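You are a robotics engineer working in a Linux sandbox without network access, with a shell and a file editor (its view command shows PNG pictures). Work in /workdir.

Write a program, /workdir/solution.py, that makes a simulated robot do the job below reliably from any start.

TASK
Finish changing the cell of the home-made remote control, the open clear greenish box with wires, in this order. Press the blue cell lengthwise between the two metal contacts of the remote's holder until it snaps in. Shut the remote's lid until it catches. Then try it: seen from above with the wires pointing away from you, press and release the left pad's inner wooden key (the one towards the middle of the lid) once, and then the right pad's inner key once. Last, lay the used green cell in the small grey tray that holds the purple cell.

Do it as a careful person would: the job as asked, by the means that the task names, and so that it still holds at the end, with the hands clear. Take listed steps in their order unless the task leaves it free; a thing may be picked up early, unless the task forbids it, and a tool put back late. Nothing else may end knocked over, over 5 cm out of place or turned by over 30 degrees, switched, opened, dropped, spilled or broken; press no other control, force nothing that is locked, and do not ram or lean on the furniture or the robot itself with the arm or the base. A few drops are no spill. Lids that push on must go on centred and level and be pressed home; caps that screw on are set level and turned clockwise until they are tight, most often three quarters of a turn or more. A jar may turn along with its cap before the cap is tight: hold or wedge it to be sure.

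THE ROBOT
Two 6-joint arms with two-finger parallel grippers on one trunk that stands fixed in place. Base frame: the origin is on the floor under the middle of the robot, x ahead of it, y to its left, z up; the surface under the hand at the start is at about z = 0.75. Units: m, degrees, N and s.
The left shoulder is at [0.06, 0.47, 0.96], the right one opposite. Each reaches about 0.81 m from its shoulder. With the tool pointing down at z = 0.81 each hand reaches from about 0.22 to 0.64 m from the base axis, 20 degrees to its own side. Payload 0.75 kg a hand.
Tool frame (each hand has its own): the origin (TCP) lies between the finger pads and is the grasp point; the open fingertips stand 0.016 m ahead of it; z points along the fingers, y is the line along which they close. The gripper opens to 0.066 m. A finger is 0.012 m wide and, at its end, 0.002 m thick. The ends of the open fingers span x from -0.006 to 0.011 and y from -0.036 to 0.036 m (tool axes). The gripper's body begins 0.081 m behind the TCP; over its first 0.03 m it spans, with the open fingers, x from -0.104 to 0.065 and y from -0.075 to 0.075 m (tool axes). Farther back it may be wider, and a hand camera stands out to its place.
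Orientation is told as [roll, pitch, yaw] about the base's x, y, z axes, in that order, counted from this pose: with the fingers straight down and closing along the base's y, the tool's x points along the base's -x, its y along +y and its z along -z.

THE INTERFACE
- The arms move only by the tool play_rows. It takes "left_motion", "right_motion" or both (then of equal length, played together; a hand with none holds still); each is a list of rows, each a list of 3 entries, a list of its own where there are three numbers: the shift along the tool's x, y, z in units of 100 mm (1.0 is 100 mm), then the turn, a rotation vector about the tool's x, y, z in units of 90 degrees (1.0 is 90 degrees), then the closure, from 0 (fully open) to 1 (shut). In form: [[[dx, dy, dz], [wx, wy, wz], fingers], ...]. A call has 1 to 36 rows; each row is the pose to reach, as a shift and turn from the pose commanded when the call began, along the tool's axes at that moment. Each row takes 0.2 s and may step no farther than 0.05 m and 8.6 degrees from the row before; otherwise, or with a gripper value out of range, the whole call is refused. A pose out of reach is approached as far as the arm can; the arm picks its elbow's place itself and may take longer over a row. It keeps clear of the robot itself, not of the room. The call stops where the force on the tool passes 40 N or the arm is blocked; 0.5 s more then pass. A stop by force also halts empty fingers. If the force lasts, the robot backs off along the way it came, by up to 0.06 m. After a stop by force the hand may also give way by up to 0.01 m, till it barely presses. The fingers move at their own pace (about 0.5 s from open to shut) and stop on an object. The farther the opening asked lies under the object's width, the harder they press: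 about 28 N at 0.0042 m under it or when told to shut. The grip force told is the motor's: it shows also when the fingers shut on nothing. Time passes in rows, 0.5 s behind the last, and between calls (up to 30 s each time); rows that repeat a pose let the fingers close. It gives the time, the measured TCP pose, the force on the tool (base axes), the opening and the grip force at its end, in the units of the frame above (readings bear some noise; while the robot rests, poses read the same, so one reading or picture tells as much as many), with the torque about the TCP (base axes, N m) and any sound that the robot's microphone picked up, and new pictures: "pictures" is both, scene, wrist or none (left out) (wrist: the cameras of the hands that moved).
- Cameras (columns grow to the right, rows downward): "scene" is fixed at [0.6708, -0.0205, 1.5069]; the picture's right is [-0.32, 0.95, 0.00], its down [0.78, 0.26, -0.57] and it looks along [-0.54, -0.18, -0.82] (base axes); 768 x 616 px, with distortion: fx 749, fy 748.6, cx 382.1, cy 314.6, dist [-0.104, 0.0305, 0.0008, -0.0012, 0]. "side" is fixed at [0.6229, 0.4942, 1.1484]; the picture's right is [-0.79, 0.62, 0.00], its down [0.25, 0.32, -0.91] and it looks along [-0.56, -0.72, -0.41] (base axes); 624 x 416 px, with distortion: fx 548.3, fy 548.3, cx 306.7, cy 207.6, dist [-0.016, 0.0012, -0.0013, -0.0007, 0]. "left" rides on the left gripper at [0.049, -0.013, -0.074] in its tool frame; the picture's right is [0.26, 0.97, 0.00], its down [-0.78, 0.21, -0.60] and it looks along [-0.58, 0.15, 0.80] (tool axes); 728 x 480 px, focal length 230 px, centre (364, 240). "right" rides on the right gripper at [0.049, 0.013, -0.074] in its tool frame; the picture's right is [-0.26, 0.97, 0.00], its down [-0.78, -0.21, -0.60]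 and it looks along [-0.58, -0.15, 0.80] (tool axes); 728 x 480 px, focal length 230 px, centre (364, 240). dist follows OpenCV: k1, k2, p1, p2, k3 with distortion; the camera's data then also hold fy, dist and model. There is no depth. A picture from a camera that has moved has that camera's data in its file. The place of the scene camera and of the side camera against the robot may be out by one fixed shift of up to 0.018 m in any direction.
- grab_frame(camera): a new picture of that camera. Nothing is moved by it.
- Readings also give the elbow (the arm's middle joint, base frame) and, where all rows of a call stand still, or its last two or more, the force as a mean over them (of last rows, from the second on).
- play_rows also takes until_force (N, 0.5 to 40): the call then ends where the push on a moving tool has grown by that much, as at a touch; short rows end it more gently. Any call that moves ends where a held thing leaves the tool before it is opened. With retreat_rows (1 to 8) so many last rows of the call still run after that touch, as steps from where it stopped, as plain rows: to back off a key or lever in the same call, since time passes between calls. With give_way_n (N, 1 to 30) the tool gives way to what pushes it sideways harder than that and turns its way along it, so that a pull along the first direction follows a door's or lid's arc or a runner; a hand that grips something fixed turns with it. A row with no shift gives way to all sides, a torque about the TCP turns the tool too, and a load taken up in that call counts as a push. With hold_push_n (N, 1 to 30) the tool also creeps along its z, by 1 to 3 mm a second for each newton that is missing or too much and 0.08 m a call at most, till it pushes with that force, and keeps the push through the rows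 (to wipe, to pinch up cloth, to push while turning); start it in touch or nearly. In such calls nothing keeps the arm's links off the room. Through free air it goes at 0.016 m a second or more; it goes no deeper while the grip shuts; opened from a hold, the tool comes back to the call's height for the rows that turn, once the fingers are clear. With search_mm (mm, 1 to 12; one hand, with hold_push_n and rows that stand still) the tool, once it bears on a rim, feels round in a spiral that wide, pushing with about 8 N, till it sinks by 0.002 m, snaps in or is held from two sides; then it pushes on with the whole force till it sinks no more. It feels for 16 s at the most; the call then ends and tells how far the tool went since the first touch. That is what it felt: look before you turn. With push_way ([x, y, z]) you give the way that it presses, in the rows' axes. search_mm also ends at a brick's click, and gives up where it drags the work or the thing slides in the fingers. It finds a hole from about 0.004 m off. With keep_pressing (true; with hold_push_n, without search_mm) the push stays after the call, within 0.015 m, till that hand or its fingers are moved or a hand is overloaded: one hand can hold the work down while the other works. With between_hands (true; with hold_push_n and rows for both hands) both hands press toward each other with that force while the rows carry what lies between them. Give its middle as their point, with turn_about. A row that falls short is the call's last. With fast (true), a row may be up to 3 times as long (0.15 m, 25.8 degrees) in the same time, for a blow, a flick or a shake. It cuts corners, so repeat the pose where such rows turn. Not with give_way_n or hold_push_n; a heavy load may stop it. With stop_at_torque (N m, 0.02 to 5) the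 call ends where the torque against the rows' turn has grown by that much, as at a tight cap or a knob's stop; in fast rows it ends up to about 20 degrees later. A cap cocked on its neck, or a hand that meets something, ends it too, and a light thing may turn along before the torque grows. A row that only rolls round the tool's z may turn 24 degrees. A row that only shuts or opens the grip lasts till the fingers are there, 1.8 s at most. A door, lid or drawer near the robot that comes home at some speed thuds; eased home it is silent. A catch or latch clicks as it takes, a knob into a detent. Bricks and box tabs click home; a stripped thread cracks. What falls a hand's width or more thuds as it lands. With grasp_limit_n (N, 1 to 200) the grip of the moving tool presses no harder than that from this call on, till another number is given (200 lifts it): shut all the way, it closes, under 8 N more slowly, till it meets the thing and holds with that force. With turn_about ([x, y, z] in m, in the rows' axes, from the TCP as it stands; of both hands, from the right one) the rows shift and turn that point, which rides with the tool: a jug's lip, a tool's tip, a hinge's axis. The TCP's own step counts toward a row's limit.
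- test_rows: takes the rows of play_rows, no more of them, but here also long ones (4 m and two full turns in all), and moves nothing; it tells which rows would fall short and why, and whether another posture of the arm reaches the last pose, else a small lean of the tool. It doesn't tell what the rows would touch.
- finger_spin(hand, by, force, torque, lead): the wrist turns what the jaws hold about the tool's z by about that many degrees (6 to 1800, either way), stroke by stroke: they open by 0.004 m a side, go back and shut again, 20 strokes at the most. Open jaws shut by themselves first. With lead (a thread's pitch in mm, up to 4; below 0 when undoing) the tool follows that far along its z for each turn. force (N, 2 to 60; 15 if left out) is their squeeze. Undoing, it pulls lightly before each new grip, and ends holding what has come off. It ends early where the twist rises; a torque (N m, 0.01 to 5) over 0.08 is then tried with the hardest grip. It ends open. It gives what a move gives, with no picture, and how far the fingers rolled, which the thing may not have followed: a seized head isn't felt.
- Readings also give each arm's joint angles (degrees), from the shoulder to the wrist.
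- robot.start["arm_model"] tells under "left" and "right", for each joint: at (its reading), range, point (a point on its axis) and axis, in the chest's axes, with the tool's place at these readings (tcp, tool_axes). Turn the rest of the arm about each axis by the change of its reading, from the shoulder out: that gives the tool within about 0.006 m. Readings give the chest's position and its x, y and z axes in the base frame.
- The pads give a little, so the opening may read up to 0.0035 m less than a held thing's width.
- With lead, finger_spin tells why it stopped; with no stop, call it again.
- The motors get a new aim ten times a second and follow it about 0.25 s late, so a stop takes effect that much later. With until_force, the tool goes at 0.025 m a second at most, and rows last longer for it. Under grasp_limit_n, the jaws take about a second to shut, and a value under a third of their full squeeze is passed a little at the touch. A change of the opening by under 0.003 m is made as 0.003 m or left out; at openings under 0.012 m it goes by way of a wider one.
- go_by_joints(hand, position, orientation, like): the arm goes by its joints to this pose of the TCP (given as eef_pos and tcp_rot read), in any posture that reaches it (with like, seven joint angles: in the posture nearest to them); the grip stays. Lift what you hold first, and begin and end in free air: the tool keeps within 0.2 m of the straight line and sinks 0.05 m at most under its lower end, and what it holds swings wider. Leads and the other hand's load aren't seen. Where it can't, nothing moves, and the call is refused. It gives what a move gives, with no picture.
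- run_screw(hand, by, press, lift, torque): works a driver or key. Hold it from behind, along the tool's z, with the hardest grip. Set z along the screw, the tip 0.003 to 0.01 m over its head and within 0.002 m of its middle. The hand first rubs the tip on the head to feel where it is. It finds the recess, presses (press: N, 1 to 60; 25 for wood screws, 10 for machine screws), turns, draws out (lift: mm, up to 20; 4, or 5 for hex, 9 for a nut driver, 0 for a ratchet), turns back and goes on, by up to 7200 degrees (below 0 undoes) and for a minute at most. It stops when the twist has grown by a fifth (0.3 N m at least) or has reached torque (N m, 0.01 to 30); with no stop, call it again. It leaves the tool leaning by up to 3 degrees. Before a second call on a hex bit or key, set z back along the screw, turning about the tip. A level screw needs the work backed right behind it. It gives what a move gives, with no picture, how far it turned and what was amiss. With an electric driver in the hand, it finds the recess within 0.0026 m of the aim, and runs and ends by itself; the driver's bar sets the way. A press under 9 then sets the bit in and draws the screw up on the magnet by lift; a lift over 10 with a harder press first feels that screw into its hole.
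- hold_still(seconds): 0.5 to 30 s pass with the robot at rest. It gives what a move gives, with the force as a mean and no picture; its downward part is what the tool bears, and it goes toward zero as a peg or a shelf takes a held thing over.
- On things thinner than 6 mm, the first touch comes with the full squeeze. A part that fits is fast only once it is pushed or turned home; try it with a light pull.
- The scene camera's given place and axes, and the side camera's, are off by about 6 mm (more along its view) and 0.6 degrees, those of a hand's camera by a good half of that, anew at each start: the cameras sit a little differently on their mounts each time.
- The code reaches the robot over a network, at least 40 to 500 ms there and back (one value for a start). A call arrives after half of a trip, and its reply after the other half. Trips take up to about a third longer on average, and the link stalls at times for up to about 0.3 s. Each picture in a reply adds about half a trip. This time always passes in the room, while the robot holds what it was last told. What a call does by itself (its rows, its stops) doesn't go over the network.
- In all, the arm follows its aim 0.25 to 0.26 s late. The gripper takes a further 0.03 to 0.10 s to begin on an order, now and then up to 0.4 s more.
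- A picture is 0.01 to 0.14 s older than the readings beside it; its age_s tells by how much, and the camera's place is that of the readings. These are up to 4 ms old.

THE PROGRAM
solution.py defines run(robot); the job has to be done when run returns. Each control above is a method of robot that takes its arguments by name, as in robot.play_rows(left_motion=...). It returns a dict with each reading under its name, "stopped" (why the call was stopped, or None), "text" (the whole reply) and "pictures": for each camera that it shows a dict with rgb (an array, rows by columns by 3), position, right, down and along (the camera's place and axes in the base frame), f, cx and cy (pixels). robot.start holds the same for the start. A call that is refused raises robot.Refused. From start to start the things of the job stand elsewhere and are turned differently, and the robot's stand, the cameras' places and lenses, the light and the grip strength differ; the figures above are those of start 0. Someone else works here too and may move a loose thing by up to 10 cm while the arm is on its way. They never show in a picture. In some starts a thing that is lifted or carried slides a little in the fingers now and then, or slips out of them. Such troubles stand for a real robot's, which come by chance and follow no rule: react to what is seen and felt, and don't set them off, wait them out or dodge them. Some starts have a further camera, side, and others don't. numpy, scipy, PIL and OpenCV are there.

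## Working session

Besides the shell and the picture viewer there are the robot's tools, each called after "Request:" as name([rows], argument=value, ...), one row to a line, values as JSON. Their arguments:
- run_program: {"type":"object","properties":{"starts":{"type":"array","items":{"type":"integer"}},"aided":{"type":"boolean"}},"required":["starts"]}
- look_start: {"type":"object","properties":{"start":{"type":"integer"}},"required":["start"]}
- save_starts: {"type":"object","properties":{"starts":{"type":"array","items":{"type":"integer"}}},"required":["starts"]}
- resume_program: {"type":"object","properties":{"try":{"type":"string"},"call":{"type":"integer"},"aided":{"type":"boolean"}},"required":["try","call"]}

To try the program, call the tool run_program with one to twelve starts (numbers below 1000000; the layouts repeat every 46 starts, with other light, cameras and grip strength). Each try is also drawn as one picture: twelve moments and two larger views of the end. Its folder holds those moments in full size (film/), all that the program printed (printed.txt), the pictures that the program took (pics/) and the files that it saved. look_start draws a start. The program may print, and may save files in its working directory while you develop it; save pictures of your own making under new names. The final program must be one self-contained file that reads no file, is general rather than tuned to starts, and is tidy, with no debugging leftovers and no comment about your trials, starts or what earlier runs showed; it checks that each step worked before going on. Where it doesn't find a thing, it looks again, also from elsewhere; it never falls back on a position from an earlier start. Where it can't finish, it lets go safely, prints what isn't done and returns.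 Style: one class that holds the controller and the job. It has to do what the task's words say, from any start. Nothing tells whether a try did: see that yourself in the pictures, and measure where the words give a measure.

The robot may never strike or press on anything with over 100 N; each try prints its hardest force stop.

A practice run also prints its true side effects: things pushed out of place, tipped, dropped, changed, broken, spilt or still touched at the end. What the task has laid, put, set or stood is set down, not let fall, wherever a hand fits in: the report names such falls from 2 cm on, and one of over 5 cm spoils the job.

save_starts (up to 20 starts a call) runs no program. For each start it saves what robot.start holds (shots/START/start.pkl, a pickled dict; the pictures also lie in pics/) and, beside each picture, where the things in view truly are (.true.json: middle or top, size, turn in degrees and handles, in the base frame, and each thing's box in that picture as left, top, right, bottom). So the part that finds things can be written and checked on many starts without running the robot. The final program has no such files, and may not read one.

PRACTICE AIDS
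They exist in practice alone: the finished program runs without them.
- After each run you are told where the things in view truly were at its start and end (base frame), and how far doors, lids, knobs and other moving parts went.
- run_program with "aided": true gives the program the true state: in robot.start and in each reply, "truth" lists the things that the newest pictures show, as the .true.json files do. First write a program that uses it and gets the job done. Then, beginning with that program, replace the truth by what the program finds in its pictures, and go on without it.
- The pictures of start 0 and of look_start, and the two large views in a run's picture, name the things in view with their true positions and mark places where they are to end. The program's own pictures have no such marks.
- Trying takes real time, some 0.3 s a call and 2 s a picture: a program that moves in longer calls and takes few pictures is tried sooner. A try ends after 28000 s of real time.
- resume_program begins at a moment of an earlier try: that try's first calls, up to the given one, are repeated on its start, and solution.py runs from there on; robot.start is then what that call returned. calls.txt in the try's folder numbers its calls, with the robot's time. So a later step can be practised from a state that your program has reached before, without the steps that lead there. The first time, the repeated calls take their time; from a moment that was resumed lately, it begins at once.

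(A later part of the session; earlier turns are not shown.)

```bash
cd /workdir; sed -n 1,420p src/60_job.py
```

```text
# ---------------------------------------------------------------- the controller and the job

NAMES = {'remote': 'the remote', 'tray': 'the tray', 'blue': 'the blue cell', 'green': 'the green cell'}
OUTLOOKS = ((0.36, 0.13, 0), (0.5, 0.14, 0), (0.42, 0.2, 150), (0.34, 0.03, -80))
TRIES = 9


class CellChange:
    """Changes the remote's cell. A step that meets a setback raises RuntimeError and is begun anew."""

    def __init__(self, robot):
        self.robot = robot
        self.arms = []
        start = robot.start
        for name in HANDS:
            model = start['arm_model'][name]
            shoulder, elbow, wrist, tcp = (np.array(model['point'] + [model['tcp']]) + start['chest position'])[[1, 3, 5, 7]]
            mount = inv(view_of(start['pictures'][name]).pose) @ tool_pose(start[name + '_eef_pos'], start[name + '_tcp_rot'])
            self.arms.append(SimpleNamespace(
                name=name, side=np.sign(shoulder[1]), shoulder=shoulder, upper=norm(elbow - shoulder), fore=norm(wrist - elbow),
                hand=norm(tcp - wrist), closure=0.0, told_mount=mount, mount=mount, parked=False, held=None, lag=LAG.copy()))
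        self.outlooks = [(camera, None) for camera in ('scene', 'side') if camera in start['pictures']]
        self.outlooks += [(arm, tool_pose((x, y * arm.side, 0.97), (0, 0, yaw * arm.side)))
                          for x, y, yaw in OUTLOOKS for arm in self.arms]
        self.next_outlook = {name: cycle(self.outlooks) for name in NAMES}
        self.places, self.rests, self.missing = {}, {}, set(NAMES)
        self.lid, self.loaded, self.heard, self.heard_before = LID_OPEN, False, '', {}
        self.read(start)

    # ------------------------------------------------------------ moving

    def read(self, reply):
        for arm in self.arms:
            arm.at = tool_pose(reply[arm.name + '_eef_pos'], reply[arm.name + '_tcp_rot'])
            arm.opening, arm.joints = reply[arm.name + '_opening'], list(reply[arm.name + '_joint angles'])
        self.heard += reply.get('heard') or ''
        return reply

    def take_over(self, arm):
        """Makes the commanded pose, from which rows are counted, a known one."""
        arm.aim = arm.at
        angles = Rotation.from_matrix(arm.at[:3, :3] @ DOWN).as_euler('xyz', degrees=True)
        self.read(self.robot.go_by_joints(hand=arm.name, position=arm.at[:3, 3].tolist(), orientation=angles.tolist(),
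                                          like=arm.joints))

    def play(self, arm, aims, gap=None, fast=False):
        """Commands these poses one after the other, with the fingers gap apart; gives why that was stopped, if it was."""
        if gap is not None:
            arm.closure = float(np.clip(1 - gap / OPEN_GAP, 0, 1))
        aims, arm.parked = list(aims), False
        while aims:
            rows, last, back = [], arm.aim, inv(arm.aim)
            while aims and len(rows) < 36 and norm(rotvec(back @ last)) < 2.8:
                step = inv(last) @ aims[0]
                parts = np.ceil(max(norm(step[:3, 3]) / 0.045, norm(rotvec(step)) / 0.14) / (3 if fast else 1))
                last = aims.pop(0) if parts <= 1 else last @ rigid(step[:3, 3] / parts, rotvec(step) / parts)
                row = back @ last
                rows.append([(row[:3, 3] * 10).tolist(), (rotvec(row) * 2 / np.pi).tolist(), arm.closure])
            arm.aim = last
            reply = self.read(self.robot.play_rows(**{arm.name + '_motion': rows}, pictures='none', fast=fast))
            if reply['stopped'] or any('out of reach' in key for key in reply):
                self.take_over(arm)
            if reply['stopped'] and (arm.held or 'left the tool' not in reply['stopped']):
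                return reply['stopped']
        return None

    def move(self, arm, *goals, pace=0.03, gap=None):
        self.follow(arm, way_through(arm, arm.at, goals, pace), gap)

    def follow(self, arm, poses, gap=None, second_try=False):
        """Takes the tool through the poses and learns from where it lands how far its joints lag.

        Near full stretch the joints' friction alone can read as the limit force, so there a stopped move is taken up once more.
        """
        aims, travel = aims_for(arm, poses)
        stopped = self.play(arm, [pose_of(arm, q) for q in aims + aims[-1:]], gap)
        if stopped and 'force' in stopped and stretch(arm, arm.at) > 0.9 and not second_try:
            reached = np.argmin([norm(joints_of(arm, pose) - joints_of(arm, arm.at)) for pose in poses])
            return self.follow(arm, way_between(arm, arm.at, poses[reached], 0.005) + poses[reached + 1:], gap, True)
        if stopped:
            raise RuntimeError(f'the {arm.name} arm was stopped ({stopped})')
        ways = (travel < 0).astype(int), np.arange(6)
        miss = joints_of(arm, arm.at) - joints_of(arm, arm.aim) - arm.lag[ways]
        arm.lag[ways] += 0.5 * np.clip(miss - miss[2] * INWARD, -0.01, 0.01) * (np.abs(travel) > 0.01)
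        arm.lag = np.clip(arm.lag, LAG - 0.01, LAG + 0.01)

    def set_gap(self, arm, gap):
        self.play(arm, [arm.aim] * 3, gap)

    def rise(self, arm, height):
        """Draws the hand back along its fingers till their tips are this high over the table."""
        missing = TABLE + height - carry(arm.at, TIP)[2]
        if missing > 0.006:
            goal = arm.at @ rigid((0, 0, missing / arm.at[2, 2]))
            self.move(arm, leaned(arm, goal, max(EASY_STRETCH, stretch(arm, arm.at) - 0.4 * missing)), pace=0.012)

    def park(self, arm):
        if not arm.parked:
            self.rise(arm, HOVER)
            self.move(arm, tool_pose((0.3, 0.42 * arm.side, 1.0), (0, 0, 0)), pace=0.04, gap=OPEN_GAP)
            arm.parked = True

    def travel(self, arm, goal, gap=None):
        """Goes to a pose clear of the remote's lid, with the other arm out of the way; a held cell is watched on the way."""
        for other in self.arms:
            if other is not arm:
                self.park(other)
        self.rise(arm, CARRY_HEIGHT if arm.held else min(HOVER, carry(goal, TIP)[2] - TABLE))
        goals = route(arm, goal, max(gap or 0, arm.opening), self.obstacles(), self.lid_middle())
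        if not arm.held:
            return self.move(arm, *goals, gap=gap)
        poses = way_through(arm, arm.at, goals, 0.018)
        for first in range(0, len(poses), 6):
            if first:
                self.look(arm)
            self.move(arm, *poses[first:first + 6], pace=0.02)

    def lid_middle(self):
        return carry(self.places.get('remote', np.eye(4)), lid_point(self.lid, 0.04, 0))

    def obstacles(self):
        if 'remote' not in self.places:
            return PLATFORM
        return np.vstack([PLATFORM, carry(self.places['remote'], np.vstack([BOX_POINTS, carry(lid_pose(self.lid), LID_POINTS)]))])

    def approach(self, arm, name, goal, lifts, tolerance, gap=None):
        """Closes in on a thing by stages and looks again at each; goal(lift) is the tool's pose by its latest place.

        The tolerance is along the tool's axes.
        """
        stage = 0
        for _ in range(len(lifts) + 7):
            span = stretch(arm, goal(0))
            if abs(joints_of(arm, goal(0))[5]) > MOST_ROLL:
                raise RuntimeError(f'the wrist cannot turn far enough for {NAMES[name]}')
            if stage == 0:
                span -= len(lifts) * STRETCH_STEP
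                self.travel(arm, leaned(arm, goal(lifts[0]), span, span), gap)
            else:
                self.follow(arm, fine_way(arm, arm.at, goal(lifts[stage]), span, 0.008))
            self.track(arm, name)
            miss = carry(inv(arm.at) @ goal(lifts[stage]), TIP) - TIP
            if norm(miss) > 0.01 + lifts[stage] / 4:
                stage = 0
            elif stage + 1 < len(lifts):
                stage += 1
            elif all(np.abs(miss) < tolerance):
                return
            else:
                tolerance = 1.4 * tolerance
        raise RuntimeError(f'the hand did not settle at {NAMES[name]}')

    def push(self, arm, contact, force):
        """Goes on to the pose contact, presses the remote with a force and comes back in one call; gives what was heard."""
        down = fine_way(arm, arm.at, contact, stretch(arm, arm.at), 0.004)
        bottom = joints_of(arm, down[-1])
        back = joint_way(arm, bottom, joints_of(arm, arm.at) - 0.02 * SHOULDER, 0.008)
        aims, turn = aims_for(arm, down + back)[0], len(aims_for(arm, down)[0])
        give = give_of(arm, bottom, -force * self.places['remote'][:3, 2])
        aims[turn:turn] = [aims[turn - 1] + share * give for share in (0.25, 0.5, 0.75, 1, 1, 1, 0.5)]
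        earlier = len(self.heard)
        if self.play(arm, [pose_of(arm, q) for q in aims + aims[-1:]]):
            self.move(arm, back[-1], pace=0.008)
        return self.heard[earlier:]

    def rock(self, arm, poses, force):
        """Braces a finger in the first pose, goes through the others under a force and lifts the hand off at once."""
        down = joint_way(arm, joints_of(arm, arm.at), joints_of(arm, poses[0]), 0.004)
        aims, landed = aims_for(arm, down + poses[1:])[0], len(aims_for(arm, down)[0])
        give = give_of(arm, joints_of(arm, poses[-1]), -force * self.places['remote'][:3, 2])
        aims[landed:] = [aims[landed - 1] + share * give for share in (0.5, 1, 1, 1)] + [q + give for q in aims[landed:]]
        self.play(arm, [pose_of(arm, q) for q in aims + aims[-1:]])
        lifted = np.where(SHOULDER, joints_of(arm, arm.at) - arm.lag[1] - 0.04, joints_of(arm, arm.aim))
        self.play(arm, [pose_of(arm, lifted)] * 2, fast=True)

    # ------------------------------------------------------------ looking

    def grab(self, camera):
        return view_of(self.robot.grab_frame(camera=camera)['pictures'][camera])

    def look(self, arm):
        """A picture of the hand's camera; it also tells how a held cell lies in the fingers now."""
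        view = arm.view = self.grab(arm.name)
        arm.at = view.tool = view.pose @ arm.told_mount
        view.pose = view.tool @ inv(arm.mount)
        mask_fingers(view, arm.mount, arm.opening)
        if arm.held:
            self.check_grip(arm, view)
            mask_out(view, cell_outline(view, arm.mount @ arm.held.cell)[0])
        return view

    def calibrate(self, arm):
        """Finds how the camera sits on the hand by looking at the fingers against a wall."""
        gaps = (OPEN_GAP, 0.03)
        for pitch, yaw in ((-55, 0), (-65, 35), (-45, -25)):
            self.move(arm, tool_pose((0.45, 0.3 * arm.side, 1.05), (0, pitch, yaw * arm.side)), pace=0.04)
            views = []
            for gap in gaps:
                self.set_gap(arm, gap)
                views.append(self.grab(arm.name))
            mount, share = fit_mount(views, gaps, arm.told_mount)
            if share > 0.75:
                arm.mount = mount
                return

    def find(self, view, name):
        """Seeks a thing in a picture, first where it was; notes its place and tells whether it was found."""
        known = None if name in self.missing else self.places[name]
        place = self.find_cell(view, name, known) if name in HUES else self.find_model(view, name, known)
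        if place is not None:
            self.places[name] = place
            self.missing.discard(name)
        return place is not None

    def find_cell(self, view, colour, known):
        if known is None:
            return next(iter(cells_in(view, colour)), None)
        level = level_cell(known[:3, 3], known[:3, 0] * (1, 1, 0))
        place, share, visible = fit_cell([view], colour, level, (0.004, 0.004, 0.007, 0.06, 0.1))
        if share < 0.75 or visible < 0.3:
            others = [other for other in cells_in(view, colour) if norm(other[:3, 3] - known[:3, 3]) < 0.15]
            if others:
                place = others[0]
            elif share < 0.3 or visible < 0.3 or not has_colour(view, place, colour):
                return None
        return level_cell(place[:3, 3], place[:3, 0] * np.sign(place[:3, 0] @ known[:3, 0]))

    def find_model(self, view, name, known):
        def rated(place, score):
            if name == 'tray':
                score += 0.17 if has_colour(view, place @ rigid(PURPLE_AT), 'purple') else -0.17
                score -= max(0, norm(place[:2, 2]) - 0.1)
            return place, score * (abs(place[2, 3] - TABLE) < 0.06 and place[2, 2] > 0.7)

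        models = TRAYS if name == 'tray' else [remote_model(self.lid)]
        if name == 'remote' and self.lid > LID_AJAR:
            view = without_cell(view, 'blue')
        near = [] if known is None else [
            rated(*align(view, model, known, [0.006] * 3 + [0.03] * 3, (0.003, 0.0015, 0.0007))) for model in models]
        found = [(place, score + 0.1) for place, score in near]
        if not any(score > 0.55 for _, score in near):
            if near and name == 'tray':
                known = frame(known[:3, 3], (0, 0, 1), known[:3, 0])
            guesses = [rigid(shift) @ known for shift in lattice([-16, 0, 16], [-16, 0, 16], [0]) if near]
            found += [search(view, model, guesses, rated) for model in models]
        place, score = max(found, key=lambda one: one[1] * (not near or norm(one[0][:3, 3] - known[:3, 3]) < 0.14))
        return place if score > 0.48 else None

    def track(self, arm, name):
        if not self.find(self.look(arm), name):
            self.missing.add(name)
            raise RuntimeError(f'{NAMES[name]} is not where it was')
        return self.places[name]

    def survey(self, name):
        """Seeks a thing from one outlook after another, going on where the last search for it left off."""
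        for camera, pose in islice(self.next_outlook[name], len(self.outlooks)):
            if pose is None:
                for arm in self.arms:
                    self.park(arm)
            else:
                self.travel(camera, reachable(camera, pose), OPEN_GAP)
            if self.find(self.grab(camera) if pose is None else self.look(camera), name):
                return
        raise RuntimeError(f'{NAMES[name]} was not found')

    def handiest(self, name, points, across=(1, 0, 0)):
        """The arm that works most easily at these points of a thing, and the side for its camera: across or opposite."""
        def poses(side):
            return [self.places[name] @ tip_at(point, side) for point in points]

        def twist(side):
            rolls = [abs(joints_of(arm, leaned(arm, pose))[5]) for pose in poses(side)]
            return max(rolls) + 0.15 * norm(rotvec(inv(arm.at) @ poses(side)[0]))

        arm = min(self.arms, key=lambda arm: 0.1 * arm.parked + max(
            stretch(arm, pose) + overreach(arm, pose) for pose in poses(across)))
        return arm, min(np.outer((1, -1), across), key=twist)

    def hover(self, arm, name, across):
        """Looks at a thing from above, with the camera on the side across."""
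        point = (*(self.places[name][:2, 3] + 0.015 * across[:2]), TABLE + HOVER)
        self.travel(arm, reachable(arm, tip_at(point, across)), OPEN_GAP)
        return self.track(arm, name)

    def inspect(self, name):
        """Finds a thing if its place is not known, and takes a close look at it, past the lid; gives the arm that looked."""
        if name in self.missing:
            self.survey(name)
        for _ in range(3):
            arm, side = self.handiest(name, [(0, 0, 0)])
            before = self.places[name]
            across = before[:3, :3] @ side
            if name == 'blue':
                away = (before[:3, 3] - self.lid_middle()) * (1, 1, 0)
                across = unit(away) if norm(away) < 0.11 else across
            if norm(self.hover(arm, name, across)[:3, 3] - before[:3, 3]) < 0.045:
                break
        self.next_outlook[name] = cycle(self.outlooks)
        return arm

    def find_plus_end(self, arm):
        """Lets the blue cell's x axis point to its plus end; looks from more sides while that is in doubt."""
        across, lead = arm.at[:3, 0], groove_lead(arm.view, self.places['blue'])
        for turn in (0.9, -0.9, 2.0, -2.0):
            if abs(lead) < 0.1:
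                place = self.hover(arm, 'blue', carry(rigid(turn=(0, 0, turn)), across))
                lead += groove_lead(arm.view, place)
        self.places['blue'] = self.places['blue'] @ rigid(turn=(0, 0, np.pi * (lead < 0)))

    # ------------------------------------------------------------ handling a cell

    def check_grip(self, arm, view):
        """Makes sure that the cell is still held well, and measures how it lies between the fingers."""
        held = arm.held
        if not 0.009 < arm.opening < 0.0145:
            self.give_up_cell(arm)
            raise RuntimeError(f'{NAMES[held.colour]} has left the fingers')
        cell, share, _ = fit_cell([view], held.colour, view.tool @ held.taken, (0.003, 0.0007, 0.0015, 0.06, 0.01))
        if share < 0.7:
            cell, share, _ = fit_cell([view], held.colour, view.tool @ held.cell, (0.008, 0.0007, 0.004, 0.2, 0.01),
                                      (16, 12, 8, 5, 3, 2))
            held.taken = inv(view.tool) @ cell if share > 0.7 else held.taken
        if share > 0.5:
            held.cell = inv(view.tool) @ cell
        slide = inv(held.first) @ held.cell
        if held.firm and (share < 0.35 or abs(slide[2, 0]) > 0.2 or slide[2, 3] < -0.004):
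            held.firm = False
            raise RuntimeError(f'{NAMES[held.colour]} has slid in the fingers')

    def give_up_cell(self, arm):
        place = arm.at @ arm.held.cell
        self.places[arm.held.colour], arm.held = level_cell(place[:3, 3], place[:3, 0]), None

    def awkwardness(self, places, gap, grips=GRIPS):
        """For each arm and each grip, how awkward it is on a cell at the best of these places."""
        obstacles = self.obstacles()
        return np.array([[min(easiest_roll(arm, place, grip, gap, obstacles)[0] for place in places) for grip in grips]
                         for arm in self.arms])

    def pick_gap(self, colour):
        """How far the fingers open for a cell: less where it lies in the remote."""
        inside = colour == 'blue' and all(np.abs((inv(self.places['remote']) @ self.places[colour])[:2, 3]) < mm(50, 38))
        return BERTHS['remote'].gap if inside else PICK_GAP

    def pick(self, colour, costs):
        """Takes a cell with the arm and the grip that cost least; gives the arm.

        For a cell that lies in the remote the hand steers by the remote, which shows better.
        """
        index, choice = np.unravel_index(costs.argmin(), costs.shape)
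        arm, grip, planned, gap = self.arms[index], GRIPS[choice], self.places[colour], self.pick_gap(colour)
        roll = easiest_roll(arm, planned, grip, gap, self.obstacles())[1]
        guide, within = colour, np.eye(4)
        if gap < PICK_GAP:
            guide, within, grip = 'remote', self.measure_cell(self.inspect('remote')), rigid(mm(0, 0, 1.5)) @ grip

        def goal(lift):
            place = self.places[guide] @ within
            if norm(place[:3, 3] - planned[:3, 3]) > 0.045 or place[:3, 0] @ planned[:3, 0] < 0.9:
                raise RuntimeError(f'{NAMES[colour]} has moved')
            return leaned(arm, holding(place, rigid((0, 0, lift)) @ grip, roll))

        self.approach(arm, guide, goal, (0.1, 0.05, 0.02, 0), mm(6, 3, 2.2) if guide == colour else mm(4, 1.5, 1.5), gap)
        cell = inv(arm.view.tool) @ self.places[guide] @ within
        cell = level_cell(cell[:3, 3] * (1, 0, 1), cell[:3, 0] * (1, 0, 1), (0, 0, -1))
        self.set_gap(arm, 0)
        arm.held = SimpleNamespace(colour=colour, cell=cell, taken=cell, first=cell, firm=True)
        if guide == colour:
            self.rests[colour] = self.draw_from_under_lid(arm) @ self.places[colour]
        elif not self.comes_free(arm):
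            self.leave_in_remote(arm)
            raise RuntimeError('the cell sticks in the holder')
        self.rise(arm, CARRY_HEIGHT)
        self.look(arm)
        return arm

    def draw_from_under_lid(self, arm):
        """Carries the held cell low over the table till the open lid no longer hangs over it; gives that shift."""
        remote = self.places['remote']
        x, y, _ = carry(inv(remote) @ arm.at @ arm.held.cell, lattice(range(-24, 25, 8), [0], [0])).T
        depths = y[(abs(x) < 0.062) & (y < HINGE[1]) & (self.lid == LID_OPEN)] + LID_SHADOW
        shift = rigid(-depths.max(initial=0) * remote[:3, 1])
        if depths.max(initial=0) > 0.003:
            self.move(arm, rigid((0, 0, 0.006)) @ shift @ arm.at, pace=0.008)
        return shift

    def comes_free(self, arm):
        """Lifts the hand a little out of the remote; if that comes along, it is set down again. Tells whether it stayed."""
        start, place = arm.at, self.places['remote']
        self.move(arm, leaned(arm, start @ rigid((0, 0, -0.013)), stretch(arm, start)), pace=0.004)
        self.places['remote'] = rigid((0, 0, 0.005)) @ place
        if self.find(self.look(arm), 'remote') and carry(inv(place) @ self.places['remote'], SEAT)[2] < SEAT[2] + 0.005:
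            return True
        self.places['remote'] = place
        self.move(arm, start, pace=0.004)
        return False

    def leave_in_remote(self, arm):
        """Lets go of the cell. Fingers that clasp the holder open wider; those that jam in it shut and try a little higher."""
        self.give_up_cell(arm)
        for left in range(5, -1, -1):
            gap = max(LOOSE_GAP, arm.opening + LEAST_CHANGE)
            self.set_gap(arm, gap)
            if arm.opening > gap + 0.001:
                self.set_gap(arm, arm.opening + LEAST_CHANGE)
            if self.comes_free(arm) or not left:
                break
            self.set_gap(arm, 0)
            self.move(arm, leaned(arm, arm.at @ rigid((0, 0, -0.003)), stretch(arm, arm.at)), pace=0.004)
        self.rise(arm, 0.05)

    def let_go(self, arm, gap):
        self.give_up_cell(arm)
        self.set_gap(arm, gap)
        self.move(arm, leaned(arm, arm.at @ rigid((0, 0, -0.008)), stretch(arm, arm.at)), pace=0.004)
        self.rise(arm, 0.05)

    def lower(self, arm, name, shift=np.eye(4)):
        """Brings the held cell to its berth in the remote or the tray, shifted so in its own frame."""
```

```bash
cd /workdir; sed -n 420,790p src/60_job.py
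```

```text
        """Brings the held cell to its berth in the remote or the tray, shifted so in its own frame."""
        berth, obstacles, grip = BERTHS[name], self.obstacles(), inv(arm.held.cell)
        (cost, roll), target = min(((easiest_roll(arm, self.places[name] @ place, grip, berth.gap, obstacles), place @ shift)
                                    for place in berth.places), key=lambda one: one[0])
        spare = max(0, berth.floor - fingertips(holding(target, grip, roll), arm.opening)[:, 2].min())

        def goal(lift):
            aside = rigid(np.multiply(berth.lead, lift > 0.02) + np.array([0, 0, spare]))
            pose = self.places[name] @ aside @ holding(target, rigid((0, 0, lift)) @ inv(arm.held.cell), roll)
            if lift < 0.02 and strain(arm, pose) > cost + 25:
                raise RuntimeError(f'{NAMES[name]} has moved out of reach for this grip')
            return leaned(arm, pose, about=arm.held.cell[:3, 3])

        self.approach(arm, name, goal, berth.lifts, berth.tolerance)

    def insert(self, arm):
        """Feels for a contact with the dipped end of the held cell, then levels the cell and leaves it between the contacts.

        The end nearer to the shoulder is dipped, so that levelling takes the arm outward.
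        """
        higher = 0.0005
        for leeway in mm(1.9, 2.3, 2.7, 3.1, 3.6, 4.5):
            way = np.sign(carry(inv(self.places['remote']), arm.shoulder)[0])
            self.lower(arm, 'remote', rigid((-way * 0.005, 0, higher), (0, way * DIP, 0)))
            grip = arm.held.cell
            cell = met = self.feel_for_contact(arm, grip, way)
            past = way * (met[0, 3] - SEAT[0]) - 0.0012
            if abs(past) > leeway:
                higher -= 0.0013 * np.sign(past)
                continue
            for _ in range(3):
                guided = cell[2, 3] - over_rails(inv(self.places['remote']) @ arm.at, arm.opening) < GUIDED_HEIGHT
                slide = way * 0.0025 if guided else met[0, 3] - way * 0.0005 - cell[0, 3]
                cell = self.shift_cell(arm, grip, slide, LAID_HEIGHT, cell[2, 0] + way * 0.015)
                room = over_rails(inv(self.places['remote']) @ arm.at, arm.opening)
                spare, beyond = min(cell[2, 3] - LAID_HEIGHT, room), way * (cell[0, 3] - met[0, 3])
                laid = spare < 0.002 or cell[2, 3] < met[2, 3] - 0.0015
                if abs(cell[2, 0]) < 0.06 and room > -0.001 and laid and -0.0025 < beyond < 0.0008:
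                    break
            if spare < 0.0045 and -0.0027 < beyond < leeway / 2:
                return self.leave_in_remote(arm)
        raise RuntimeError('the blue cell did not go between the contacts')

    def feel_for_contact(self, arm, grip, way):
        """Swings the held cell along the holder by steps till the remote stops it or goes along; gives its pose there."""
        cell = first = inv(self.places['remote']) @ arm.at @ grip
        step = gained = 0.0035
        while gained > 0.4 * step and way * (cell[0, 3] - SEAT[0]) < 0.006:
            before, cell = cell, self.shift_cell(arm, grip, way * step, first[2, 3], -way * step / arm.hand)
            gained = way * (cell[0, 3] - before[0, 3])
        return cell

    def shift_cell(self, arm, grip, slide, height, turn):
        """Slides the held cell along the holder, lowers it to a height and turns it; gives its new pose in the remote."""
        hand = inv(self.places['remote']) @ arm.at
        middle = carry(hand, grip[:3, 3])
        goal = rigid((slide, 0.6 * (SEAT[1] - middle[1]), 0)) @ turned(hand, (0, turn, 0), middle)
        drop = min(middle[2] - height, over_rails(goal, arm.opening))
        goal = self.places['remote'] @ rigid((0, 0, -drop)) @ goal
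        span = np.clip(stretch(arm, goal), stretch(arm, arm.at), FULL_STRETCH)
        self.follow(arm, fine_way(arm, arm.at, goal, span, 0.0015, np.inf))
        return inv(self.track(arm, 'remote')) @ arm.at @ grip

    def free_spot(self, view, level, arms):
        """A bare place on the table that these arms reach well."""
        points, seen, taken = bare_table(view, level)
        room = cKDTree(np.vstack([points[taken | ~seen], self.obstacles()])[:, :2]).query(points[:, :2])[0]
        far = np.max([norm(points[:, :2] - arm.shoulder[:2], axis=1) for arm in arms], axis=0)
        cost = (np.maximum(0, 0.055 - room) / 0.01) ** 2 + (np.maximum(0, far - 0.54) / 0.03) ** 2
        cost += (np.maximum(0, 0.3 - points[:, 0]) / 0.02) ** 2 + norm(points - view.pose[:3, 3], axis=1)
        return points[cost.argmin()]

    def set_down(self, arm, place):
        """Lays the held cell on the table."""
        grip = inv(arm.held.cell if arm.held.firm else arm.held.first)
        roll = easiest_roll(arm, place, grip, PICK_GAP, self.obstacles())[1]
        above, near, down = (reachable(arm, rigid((0, 0, lift)) @ holding(place, grip, roll), MOST_STRETCH)
                             for lift in (CARRY_HEIGHT, 0.012, -0.003))
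        self.travel(arm, above)
        self.look(arm)
        self.move(arm, near, pace=0.008)
        self.play(arm, [pose_of(arm, q) for q in aims_for(arm, way_between(arm, arm.at, down, 0.003) + [down])[0]])
        self.let_go(arm, PICK_GAP)

    def fetch(self, colour, name):
        """Takes up a cell with a grip that suits its berth too; where none does, it is laid down in between. Gives the arm."""
        berths = [self.places[name] @ place for place in BERTHS[name].places]
        here = self.awkwardness([self.places[colour]], self.pick_gap(colour))
        there = self.awkwardness(berths, BERTHS[name].gap)
        if (here + there).min() > here.min() + there.min() + 2.5:
            first, second = self.arms[here.min(1).argmin()], self.arms[there.min(1).argmin()]
            for arm in self.arms:
                self.park(arm)
            spot = self.free_spot(self.grab('scene'), TABLE, (first, second))
            swing = np.subtract(*(np.arctan2(*(point - second.shoulder)[1::-1]) for point in (spot, berths[0][:3, 3])))
            spot = level_cell((*spot[:2], self.places[colour][2, 3]), carry(rigid(turn=(0, 0, swing)), berths[0][:3, 0] * (1, 1, 0)))
            self.set_down(self.pick(colour, here + self.awkwardness([spot], PICK_GAP)), spot)
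            here = self.awkwardness([self.places[colour]], PICK_GAP)
        return self.pick(colour, here + there)

    def cell_in(self, arm, colour, name):
        """The cell's pose in the frame of the remote or the tray, both taken from the hand's last picture."""
        if not self.find(arm.view, colour):
            self.missing.add(colour)
            self.loaded &= colour != 'blue'
            raise RuntimeError(f'{NAMES[colour]} is not in {NAMES[name]}')
        return inv(self.places[name]) @ self.places[colour]

    # ------------------------------------------------------------ making room

    def clear_leads(self, name):
        """Looks at the remote or the tray and takes off the leads that lie in the way; gives the arm that looked."""
        for aside in (*CLEARINGS[name].asides, None):
            arm = self.inspect(name)
            crossings = leads_over(arm.view, self.places[name], CLEARINGS[name].ridges)
            if len(crossings) < 2 or aside is None:
                return arm
            self.pull_lead(name, crossings, aside)

    def pull_lead(self, name, crossings, aside):
        """Pinches a lead between its crossings and leaves it at a place beside the thing, on the side where it lay."""
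        clearing = CLEARINGS[name]
        middle = (crossings.min(0) + crossings.max(0)) / 2
        way = unit(middle - clearing.source)
        across = np.cross((0, 0, 1), way)
        spread = max(np.ptp(crossings @ across), clearing.least_spread)
        widest = min(spread + 0.022, clearing.gap)
        grip = (middle - clearing.inward * spread * way) * (1, 1, 0) + (0, 0, clearing.height)
        aside = aside * (np.sign(middle[0]), 1, 1)
        arm, side = self.handiest(name, [grip, aside], across)

        def goal(lift, gap=widest):
            pose = leaned(arm, self.places[name] @ tip_at(grip + (0, 0, lift), side))
            low = fingertips(inv(self.places[name]) @ pose, gap)[:, 2].min()
            return rigid((clearing.height + lift - low) * self.places[name][:3, 2]) @ pose

        for higher in mm(0, 1.5):
            self.approach(arm, name, goal, mm(60, 30, 12, 0) + higher, mm(4, 4, 1), widest)
            for gap in np.linspace(widest, 0.008, 4)[1:]:
                self.follow(arm, fine_way(arm, arm.at, goal(higher, gap), stretch(arm, arm.at), 0.004), gap)
            self.set_gap(arm, 0)
            shift, pinch = (self.places[name][:3, :3] @ (aside - grip)) * (1, 1, 0), arm.at
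            free = name == 'tray' or self.comes_free(arm)
            if free:
                self.move(arm, *(leaned(arm, rigid(share * shift + (0, 0, lift)) @ pinch)
                                 for share, lift in ((0, 0.02), (0.3, 0.035), (0.8, 0.035), (1, 0.008))), pace=0.006)
            self.set_gap(arm, 0.02)
            self.rise(arm, HOVER)
            if free:
                return

    def uncover_cell(self):
        """Looks at the blue cell, and draws the remote forward while its lid is in the way; gives the arm that looked."""
        for left in range(2, -1, -1):
            arm, cell = self.inspect('blue'), self.places['blue']
            under = self.pick_gap('blue') == PICK_GAP and norm((cell[:3, 3] - self.lid_middle())[:2]) < 0.07
            if not (left and under and self.awkwardness([cell], PICK_GAP).min() > 3):
                return arm
            arm, side = self.handiest('remote', [SEAT])

            def goal(lift, ahead=0.0):
                return leaned(arm, self.places['remote'] @ tip_at(SEAT + (0, ahead, lift - 0.003), side))

            self.approach(arm, 'remote', goal, (0.06, 0.03, 0.012, 0), mm(5, 3, 2), 0)
            self.move(arm, goal(0, 0.035), goal(0, 0.03), pace=0.004)
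            self.rise(arm, HOVER)
            self.inspect('remote')

    # ------------------------------------------------------------ the steps of the job

    def load_cell(self):
        arm = self.clear_leads('remote')
        if not self.loaded:
            self.find_plus_end(self.uncover_cell())
            arm = self.fetch('blue', 'remote')
            self.insert(arm)
            self.loaded = True
        for force in (12, 17, 22, 27, None):
            if 'snap' in self.heard:
                return
            cell = self.measure_cell(arm)
            if not (on_holder(cell) and force):
                break
            arm = self.press_cell(cell, force)
        if not on_holder(cell) or cell[2, 3] > SEAT[2] + 0.0013:
            self.loaded = False
            raise RuntimeError('the blue cell did not snap in' if on_holder(cell) else 'the blue cell lies askew on the holder')

    def measure_cell(self, arm):
        """The blue cell's pose in the remote, from two pictures taken side by side."""
        views, side = [], (np.sign(self.places['remote'][:3, 0] @ arm.at[:3, 0]), 0, 0)
        for aside in mm(4, 54):
            pose = self.places['remote'] @ frame(SEAT + (0, aside, 0), (0, 0, -1), side) @ rigid(-IN_SIGHT)
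            self.travel(arm, reachable(arm, pose, about=IN_SIGHT), 0 if views else 0.025)
            place = self.track(arm, 'remote')
            views.append(SimpleNamespace(**{**vars(arm.view), 'pose': inv(place) @ arm.view.pose}))
            if len(views) == 1:
                cell = self.cell_in(arm, 'blue', 'remote')
        sight = cell[:3, 3] - views[0].pose[:3, 3]
        cell[:3, 3] += sight * (SEAT[2] + 0.004 - cell[2, 3]) / sight[2]
        return fit_cell(views, 'blue', cell, (0.003, 0.003, 0.006, 0.2, 0.05))[0]

    def press_cell(self, cell, force):
        """Presses the cell down with the fingers a little apart, towards its raised end; gives the arm."""
        raised = np.clip(cell[2, 0] * np.sign(cell[0, 0]) * 0.2, -0.014, 0.014)
        seat = rigid(SEAT + (raised, 0, 0))
        grips = [rigid((0, 0, GRIP_DEPTH + 0.006)) @ grip for grip in GRIPS if abs(carry(grip, TIP)[0]) < 0.005]
        costs = self.awkwardness([self.places['remote'] @ seat], PRESS_GAP, grips)
        costs += [[0.5 * arm.parked + 0.1 * norm(rotvec(inv(arm.at) @ self.places['remote'] @ grip)) for grip in grips] for arm in self.arms]
        index, choice = np.unravel_index(costs.argmin(), costs.shape)
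        arm, grip = self.arms[index], grips[choice]
        roll = easiest_roll(arm, self.places['remote'] @ seat, grip, PRESS_GAP, self.obstacles())[1]

        def goal(lift):
            return leaned(arm, self.places['remote'] @ rigid((0, 0, lift)) @ holding(seat, grip, roll), PRESS_STRETCH)

        self.approach(arm, 'remote', goal, (0.035, 0.022, 0.013), mm(4, 1.5, 4), PRESS_GAP)
        self.push(arm, goal(0), force)
        return arm

    def shut_lid(self):
        if self.lid == LID_OPEN:
            self.clear_leads('remote')
        else:
            self.inspect('remote')
        arm, side = self.handiest('remote', [lid_point(LID_OPEN, 0.06, 0.01), CATCH])
        if self.lid == LID_OPEN:
            self.raise_lid(arm, side)
        if self.lid > 0.1:
            self.swing_lid(arm, side)
        for force in (10, 16, 22):
            heard = self.press_lid(arm, side, force)
            self.lid = 0.0
            if 'click' in heard:
                self.rise(arm, 0.06)
                self.track(arm, 'remote')
                return
        raise RuntimeError('the lid did not catch')

    def raise_lid(self, arm, side):
        """Stands the lid up between both fingers, since a push from behind would only slide the light remote along."""
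        end = self.places['remote'] @ lid_pose(np.radians(80)) @ tip_at(HINGE + mm(2, 36, 3), side, (0, -1, 0))
        hand = inv(self.places['remote']) @ leaned(arm, end, PRESS_STRETCH)
        forward = hand[:3, 1] * np.sign(hand[1, 1])

        def straddle(angle, lift=0.0):
            inner, outer = lid_point(angle, 0.036, 0.002), lid_point(angle, LID_DEPTH, LID_THICKNESS)
            gap = (inner - outer) @ forward
            point = inner - gap / 2 * forward - lift * hand[:3, 2] + 0.008 * hand[0, 2] * np.array([1, 0, 0])
            return leaned(arm, self.places['remote'] @ tip_at(point, hand[:3, 0], hand[:3, 2])), max(gap, LID_THICKNESS) + 0.004

        self.approach(arm, 'remote', lambda lift: straddle(LID_OPEN, lift)[0], (0.065, 0.035, 0), mm(4, 5, 5), 0.052)
        for angle in np.linspace(LID_OPEN, np.arctan2(-hand[2, 2], -hand[1, 2]), 6):
            pose, gap = straddle(angle)
            self.move(arm, pose, pace=0.004, gap=gap)
        self.lid = np.radians(95)
        self.set_gap(arm, 0.035)
        self.rise(arm, HOVER)

    def swing_lid(self, arm, side):
        """Pushes the lid along its arc with the shut fingers."""
        def behind(angle, lift=0.0):
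            point = lid_point(np.radians(angle), 0.06, 0.01) + (0, 0, lift)
            return leaned(arm, self.places['remote'] @ tip_at(point, side), PRESS_STRETCH)

        start = self.track(arm, 'remote')
        self.move(arm, behind(135, 0.055), gap=0)
        self.move(arm, behind(135), pace=0.012)
        for first, last in ((125, 75), (68, 45), (38, 14)):
            self.move(arm, *(behind(angle) for angle in np.linspace(first, last, 5)), pace=0.006)
            self.lid = np.radians(last)
            if norm(self.track(arm, 'remote')[:3, 3] - start[:3, 3]) > 0.02:
                self.lid = LID_OPEN
                raise RuntimeError('the remote slid along instead of shutting')
        self.lid = np.radians(5)

    def press_lid(self, arm, side, force):
        """Presses the lid over its catch with the shut fingers; gives what was heard."""
        def goal(lift):
            pose = leaned(arm, self.places['remote'] @ tip_at(CATCH + (0, 0, lift), side), PRESS_STRETCH)
            return rigid(carry(pose, TIP) - lowest_tip(pose, 0)) @ pose

        self.approach(arm, 'remote', goal, (0.04, 0.022, 0.011), mm(2.5, 2.5, 5), 0)
        return self.push(arm, goal(0), force)

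    def try_key(self, pad):
        """Presses a pad's inner key, never again once it has clicked.

        The arm's tremor would switch the key twice, so one finger is braced on the lid and the other rocked onto the key.
        """
        earlier = self.heard_before.setdefault(pad, len(self.heard))
        if 'click' in self.heard[earlier:]:
            return
        if 'remote' in self.missing:
            self.inspect('remote')
        arm, planned = self.handiest('remote', list(INNER_KEYS.values()))[0], self.places['remote']
        gap, poses = easiest_rocking(arm, planned, INNER_KEYS[pad])

        def goal(lift):
            if norm(self.places['remote'][:3, 3] - planned[:3, 3]) > 0.02:
                raise RuntimeError('the remote has moved')
            return self.places['remote'] @ rigid((0, 0, lift)) @ poses[0]

        self.approach(arm, 'remote', goal, (0.03, 0.009), mm(2.5, 2.5, 3), gap)
        if 'click' not in self.heard[earlier:]:
            self.rock(arm, [self.places['remote'] @ pose for pose in poses], 10)
        if 'click' not in self.heard[earlier:]:
            raise RuntimeError('the key did not click')

    def store_cell(self):
        self.clear_leads('tray')
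        self.inspect('green')
        arm = self.fetch('green', 'tray')
        self.lower(arm, 'tray')
        self.let_go(arm, LOOSE_GAP)
        self.set_gap(arm, OPEN_GAP)
        self.track(arm, 'tray')
        if any(np.abs(self.cell_in(arm, 'green', 'tray')[:3, 3]) > mm(18, 30, 19)):
            raise RuntimeError('the green cell does not lie in the tray')

    def prepare(self):
        for arm in self.arms:
            self.take_over(arm)
            self.calibrate(arm)
            self.park(arm)

    def recover(self):
        """Lays down what is still held and lifts the hands."""
        for arm in self.arms:
            if arm.held and arm.opening > 0.009:
                self.set_down(arm, self.rests[arm.held.colour])
            arm.held = None
            self.rise(arm, HOVER)

    def attempt(self, step):
        """Tries a step several times; gives the last setback if it never worked."""
        for again in range(TRIES):
            try:
                if again:
                    self.recover()
                return step()
            except (RuntimeError, ValueError, LookupError, cv2.error, self.robot.Refused) as error:
                setback = str(error)
                print(f'Setback: {setback}.')
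        return setback

    def run(self):
        steps = [('get the arms ready', self.prepare),
                 ('press the blue cell into the holder', self.load_cell),
                 ('shut the lid', self.shut_lid),
                 ("press the left pad's inner key", lambda: self.try_key('left')),
                 ("press the right pad's inner key", lambda: self.try_key('right')),
                 ('lay the green cell in the tray', self.store_cell)]
        while steps and self.attempt(steps[0][1]) is None:
            steps.pop(0)
        self.attempt(self.recover)
        for arm in self.arms:
            self.attempt(lambda: self.park(arm))
        print('Not done: ' + '; '.join(name for name, _ in steps) + '.' if steps else 'The job is done.')


def run(robot):
    CellChange(robot).run()
```

```bash
cd /workdir; cat dbg.py; cat x1.py; cat ins.py; python ins.py 055; ls runs/055_start63; cat runs/055_start63/printed.txt | cut -c1-250
```

```text
import pickle,sys,time,traceback,os
np.set_printoptions(precision=1,suppress=True,linewidth=200)
class Dbg(CellChange):
    def __init__(self,robot):
        self.pics=[]; self.calls=[]; self.truth={}; self.f=open('log.txt','w'); self.stack=[]; self.t=0; self.t0=time.time(); self.moving='blue'
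        super().__init__(robot); self.note(robot.start)
    @property
    def tag(self): return self.stack[-1] if self.stack else ''
    def say(self,*a): print(*a,file=self.f,flush=True)
    def note(self,reply):
        for t in reply.get('truth') or []:
            n=t['name']
            if n=='lithium cell':
                c=np.array(t['centre']); known={k:norm(c-self.truth[k]['centre']) for k in ('blue','green','purple') if k in self.truth}
                n=next((k for k,d in known.items() if d<0.003),None)
                if n is None and 'purple' not in self.truth and t['tilt']>5 and c[1]>0.03 and abs(t['yaw']+89)<3 and c[2]<0.765: n='purple'
                if n is None: n='blue' if ('blue' not in self.truth and t['yaw']==-90) else 'green' if 'green' not in self.truth else self.moving
            if 'centre' in t: self.truth[n]=t
    def read(self,reply):
        super().read(reply); self.t=reply['t']
        self.calls.append(dict(tag=self.tag,t=reply['t'],arms={a.name:(a.at,getattr(a,'aim',None),a.opening) for a in self.arms},r={k:v for k,v in reply.items() if k not in('pictures','truth','arm_model')}))
        extra=[k for k in reply if not k.startswith(('left_','right_','chest','arm_model')) and k not in('t','stopped','text','pictures','truth') and 'joints allow' not in k and 'stops so far' not in k]
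        if reply.get('stopped') or extra: self.say('  !!',reply['t'],reply.get('stopped'),{k:reply[k] for k in extra})
        return reply
    def grab(self,camera):
        reply=self.robot.grab_frame(camera=camera); self.note(reply); v=view_of(reply['pictures'][camera])
        if reply.get('heard'): self.say('  !! heard at grab',reply['heard'])
        v.cam=camera; v.tag=self.tag; v.truth=dict(self.truth); v.n=len(self.pics); v.found={}; v.lid=self.lid; v.loaded=self.loaded; v.known={k:p for k,p in self.places.items() if k not in self.missing}; v.t=self.t
        for a in self.arms:
            if a.name==camera: v.mount=a.mount; v.opening=a.opening; v.held=a.held and dict(vars(a.held))
        self.pics.append(v)
        if len(self.pics)>3: self.pack(len(self.pics)-4)
        return v
    def pack(self,n):
        v=self.pics[n]
        if v.rgb.ndim==3: self.pics[n]=SimpleNamespace(**{**vars(v),'rgb':cv2.imencode('.png',v.rgb.astype(np.uint8))[1],'free':cv2.imencode('.png',v.free.astype(np.uint8))[1]})
    def follow(self,arm,goals,*a,**k):
        super().follow(arm,goals,*a,**k); g=goals[-1]; e=(arm.at[:3,3]-g[:3,3])*1e3
        if norm(e)>3 or VERBOSE or self.tag in('insert',): self.say('     move',arm.name,self.t,len(goals),'err',e,'str %.3f'%stretch(arm,g),'lean %.0f'%np.degrees(np.arccos(-g[2,2])))
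    def true_of(self,name):
        t=self.truth.get({'remote':'remote control','tray':'cell tray'}.get(name,name))
        if t is None: return None
        return rigid(t['centre'] if name in HUES else [*t['centre'][:2],t['foot_top_z'][0]],[0,0,np.radians(t['yaw'])])
    def find(self,view,name):
        known=None if name in self.missing else self.places[name]; t0=time.time(); del SCORES[:]; ok=super().find(view,name); o=f'   {view.n} {view.cam} {name} {SCORES[:1]+SCORES[1:][-1:]} {time.time()-t0:.1f}s'
        if not ok: self.say(o,'NOT FOUND'); return ok
        P=view.found[name]=self.places[name]; T=self.true_of(name)
        if known is not None: o+=f' d{(P[:3,3]-known[:3,3])*1e3}'
        else: o+=f' at{P[:3,3]*1e3}'
        if T is not None and (known is None or norm(P[:3,3]-T[:3,3])>.025): o+=f' vs true{(P[:3,3]-T[:3,3])*1e3}'
        if hasattr(view,'tool'):
            o+=f' tip{carry(inv(P)@view.tool,TIP)*1e3}'
            h=next(a.held for a in self.arms if a.name==view.cam)
            if h and name not in HUES:
                C=inv(P)@view.tool@h.cell; o+=f' cell{C[:3,3]*1e3} {C[1:3,0]*57.3}'
                if T is not None and h.colour in self.truth: o+=f" true{carry(inv(T),self.truth[h.colour]['centre'])*1e3}"
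        if name=='remote' and T is not None and 'remote control lid' in self.truth: o+=f" lid {self.truth['remote control lid']['now']:.0f} rc {np.round(T[:2,3]*1e3).astype(int)} {self.truth['remote control']['yaw']:.0f}"
        self.say(o); return ok
    def check_grip(self,arm,view):
        self.moving=arm.held.colour; del SCORES[:]; super().check_grip(arm,view); c=view.inhand=arm.held.cell
        if VERBOSE or len(SCORES)>1 or self.tag=='pick': self.say('     held',view.n,SCORES,arm.opening,(c[:3,3]-TIP)*1e3,'%.1f'%(c[2,0]*57.3),'taken',(arm.held.taken[:3,3]-TIP)*1e3,'%.1f'%(arm.held.taken[2,0]*57.3))
    def cell_in(self,arm,colour,name):
        C=super().cell_in(arm,colour,name); T=self.true_of(name)
        self.say('   cell_in',C[:3,3]*1e3,C[:3,0]*57.3,*(('true',carry(inv(T),self.truth[colour]['centre'])*1e3,self.truth[colour]['tilt']) if T is not None and colour in self.truth else ())); return C
    def measure_cell(self,arm):
        C=super().measure_cell(arm); self.say('   measured',SCORES[-1],C[:3,3]*1e3,C[:3,0]*57.3); return C
    def push(self,arm,contact,force):
        h=super().push(arm,contact,force); self.say('   push',force,repr(h),'lean %.0f'%np.degrees(np.arccos(-contact[2,2]))); return h
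    def rock(self,arm,poses,force):
        e=len(self.heard); n=len(self.calls); super().rock(arm,poses,force); c=[(c['r'].get('heard') or '').count('click') for c in self.calls[n:]]
        r=self.calls[n]; self.say('   TAP',c,'lean %.0f'%np.degrees(np.arccos(-poses[0][2,2])),'F%.0f'%norm(r['r'][arm.name+'_force']),'gap%.0f'%(arm.opening*1e3))
    def pick(self,colour,costs):
        i,k=np.unravel_index(costs.argmin(),costs.shape); g=GRIPS[k]; self.moving=colour
        c,r=easiest_roll(self.arms[i],self.places[colour],g,PICK_GAP,self.obstacles())
        self.say('   plan',HANDS[i],'total %.1f here %.1f'%(costs.min(),c),'side',np.sign(g[0,0]),'off %.0f pitch %.0f roll %.0f'%(carry(g,TIP)[0]*1e3,g[0,2]*57.3,r*57.3))
        return super().pick(colour,costs)
    def attempt(self,step):
        def logged():
            try: return step()
            except Exception as e:
                self.say('SETBACK',self.t,repr(e))
                if not isinstance(e,RuntimeError): self.say(traceback.format_exc())
                raise
        return super().attempt(logged)
    def save(self):
        for n in range(len(self.pics)): self.pack(n)
        pickle.dump(dict(pics=self.pics,calls=self.calls,arms=self.arms),open('log.pkl','wb'))
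VERBOSE=False
SCORES=[]
def _spy(f):
    def g(*a,**k):
        r=f(*a,**k); SCORES.append(round(float(r[1]),2)); return r
    return g
align,search,fit_cell=_spy(align),_spy(search),_spy(fit_cell)
def _wrap(name):
    inner=getattr(Dbg,name)
    def method(self,*a,**k):
        self.stack.append(name); self.say(' '*(len(self.stack)-1)+name,*[x if isinstance(x,(str,int,float)) else x.name for x in a if isinstance(x,(str,int,float,SimpleNamespace))],'t=%.0f/%.0f'%(self.t,time.time()-self.t0))
        try: return inner(self,*a,**k)
        finally: self.stack.pop()
    setattr(Dbg,name,method)
for _n in 'pull_lead uncover_cell calibrate survey inspect find_plus_end pick lower insert let_go leave_in_remote set_down press_cell raise_lid swing_lid press_lid try_key recover'.split(): _wrap(_n)
_gl=groove_lead
def groove_lead(view,cell):
    r=_gl(view,cell); J.say('     groove',view.n,'axis',cell[:2,0],'%.2f'%r); return r
def run(robot):
    global J
    J=Dbg(robot)
    try: main(J) if 'main' in globals() else J.run()
    finally: J.say('END',J.t,round(time.time()-J.t0),len(J.pics)); J.save()
_sc=Dbg.shift_cell
def shift_cell(self,arm,grip,slide,height,turn):
    c=_sc(self,arm,grip,slide,height,turn); T=self.true_of('remote'); tr=carry(inv(T),self.truth['blue']['centre'])*1e3 if T is not None and 'blue' in self.truth else np.zeros(3)
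    self.say('   HELD%+.1f'%(slide*1e3),'%.1f,%.1f,%.1f'%tuple((c[:3,3]-(0,SEAT[1],0))*1e3),'%.0fd'%(c[2,0]*57.3),'tip%.0f'%(1e3*fingertips(inv(self.places['remote'])@arm.at,arm.opening)[:,2].min()),'T%.1f,%.0f'%(tr[0],tr[2])); return c
Dbg.shift_cell=shift_cell
_lo=leads_over
def leads_over(*a):
    r=_lo(*a)
    if len(r): J.say('   LEADS',len(r),r.min(0)[:2]*1e3,r.max(0)[:2]*1e3)
    return r
_cf=Dbg.comes_free
def comes_free(self,arm):
    p=self.places['remote']; r=_cf(self,arm); self.say('   FREE',r,'%.1f'%(1e3*(carry(inv(p)@self.places['remote'],SEAT)[2]-SEAT[2]))); return r
Dbg.comes_free=comes_free
import sys,glob,re
rows=[]
for r in sys.argv[1:]:
  for d in sorted(glob.glob(f'runs/{r}*')):
    try: L=open(d+'/log.txt').read().split('\n')
    except: continue
    held=[]; lean=''; plan=''
    for i,l in enumerate(L):
        if 'plan ' in l: plan=' '.join(l.split()[6:]).replace('side ','s').replace('off ','o').replace('pitch ','p').replace('roll ','r').replace('.0','')
        if ' move ' in l and not held[-1:]==['done']: lean=l.split()[-1]; st=l.split()[-3]
        if 'HELD' in l: held.append((l.split(),lean,st))
        if 'leave_in_remote' in l and held:
            out='?'
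            for m in L[i:]:
                if 'measured' in m:
                    v=[float(x) for x in re.findall(r'-?\d+\.?\d*',m)]; out='%s z%.0f t%.0f'%('BAD' if abs(v[-1])>8.6 else 'ok',v[3],v[-1]); break
                if 'snap' in m: out='snap'; break
            h,ln,st=held[-1]; met=[x for x in held if '3.5' in x[0][0]][-1][0]
            rows.append((float(h[1].split(',')[2]),f'{d[5:8]}_{d[14:]} n{len(held)} met {met[0][4]}{met[1]} {met[3]} {met[4]} rel {h[1]} {h[2]} {h[3]} {h[4]} L{ln} {plan} {out}')); held=[]
for z,r in sorted(rows):
    if z>17.4 or 'BAD' in r: print(r)
print(len(rows),'all;',sum(z<=17.4 for z,_ in rows),'low')
055_57 n15 met +1.7,-0.7,19.2 tip13 T1.7,20 rel 0.9,-2.5,17.5 -1d tip12 T0.9,19 L5 s-1 o0 p0 r0 ok z15 t4
055_58 n3 met +0.8,-0.3,19.6 tip14 T2.2,20 rel 0.1,0.6,17.5 -1d tip12 T0.5,18 L5 s1 o0 p0 r5 ok z14 t-5
055_60 n5 met +2.5,0.1,21.2 tip14 T1.7,21 rel 1.5,0.6,18.4 -1d tip11 T-0.0,18 L7 s1 o0 p0 r0 ok z14 t-2
055_64 n6 met +2.3,1.4,21.6 tip15 T1.9,22 rel 1.3,1.7,18.6 -1d tip12 T0.6,19 L8 s1 o0 p0 r0 ok z14 t-4
055_63 n6 met --1.1,0.9,21.3 tip12 T-1.8,22 rel -1.2,1.3,20.7 0d tip12 T-1.4,21 L7 s1 o0 p4 r0 BAD z14 t-13
9 all; 4 low
calls.txt
film
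film.png
log.pkl
log.txt
pics
printed.txt
solution.py
Setback: the blue cell lies askew on the holder.
Setback: the cell sticks in the holder.
Setback: the cell sticks in the holder.
Setback: the cell sticks in the holder.
Setback: the cell sticks in the holder.
Setback: the left arm was stopped (stopped in row 9 (left hand): the held thing left the tool; the commanded pose is now the measured one).
Setback: the left arm was stopped (stopped in row 3 (left hand): the held thing left the tool; the commanded pose is now the measured one).
The job is done.
```

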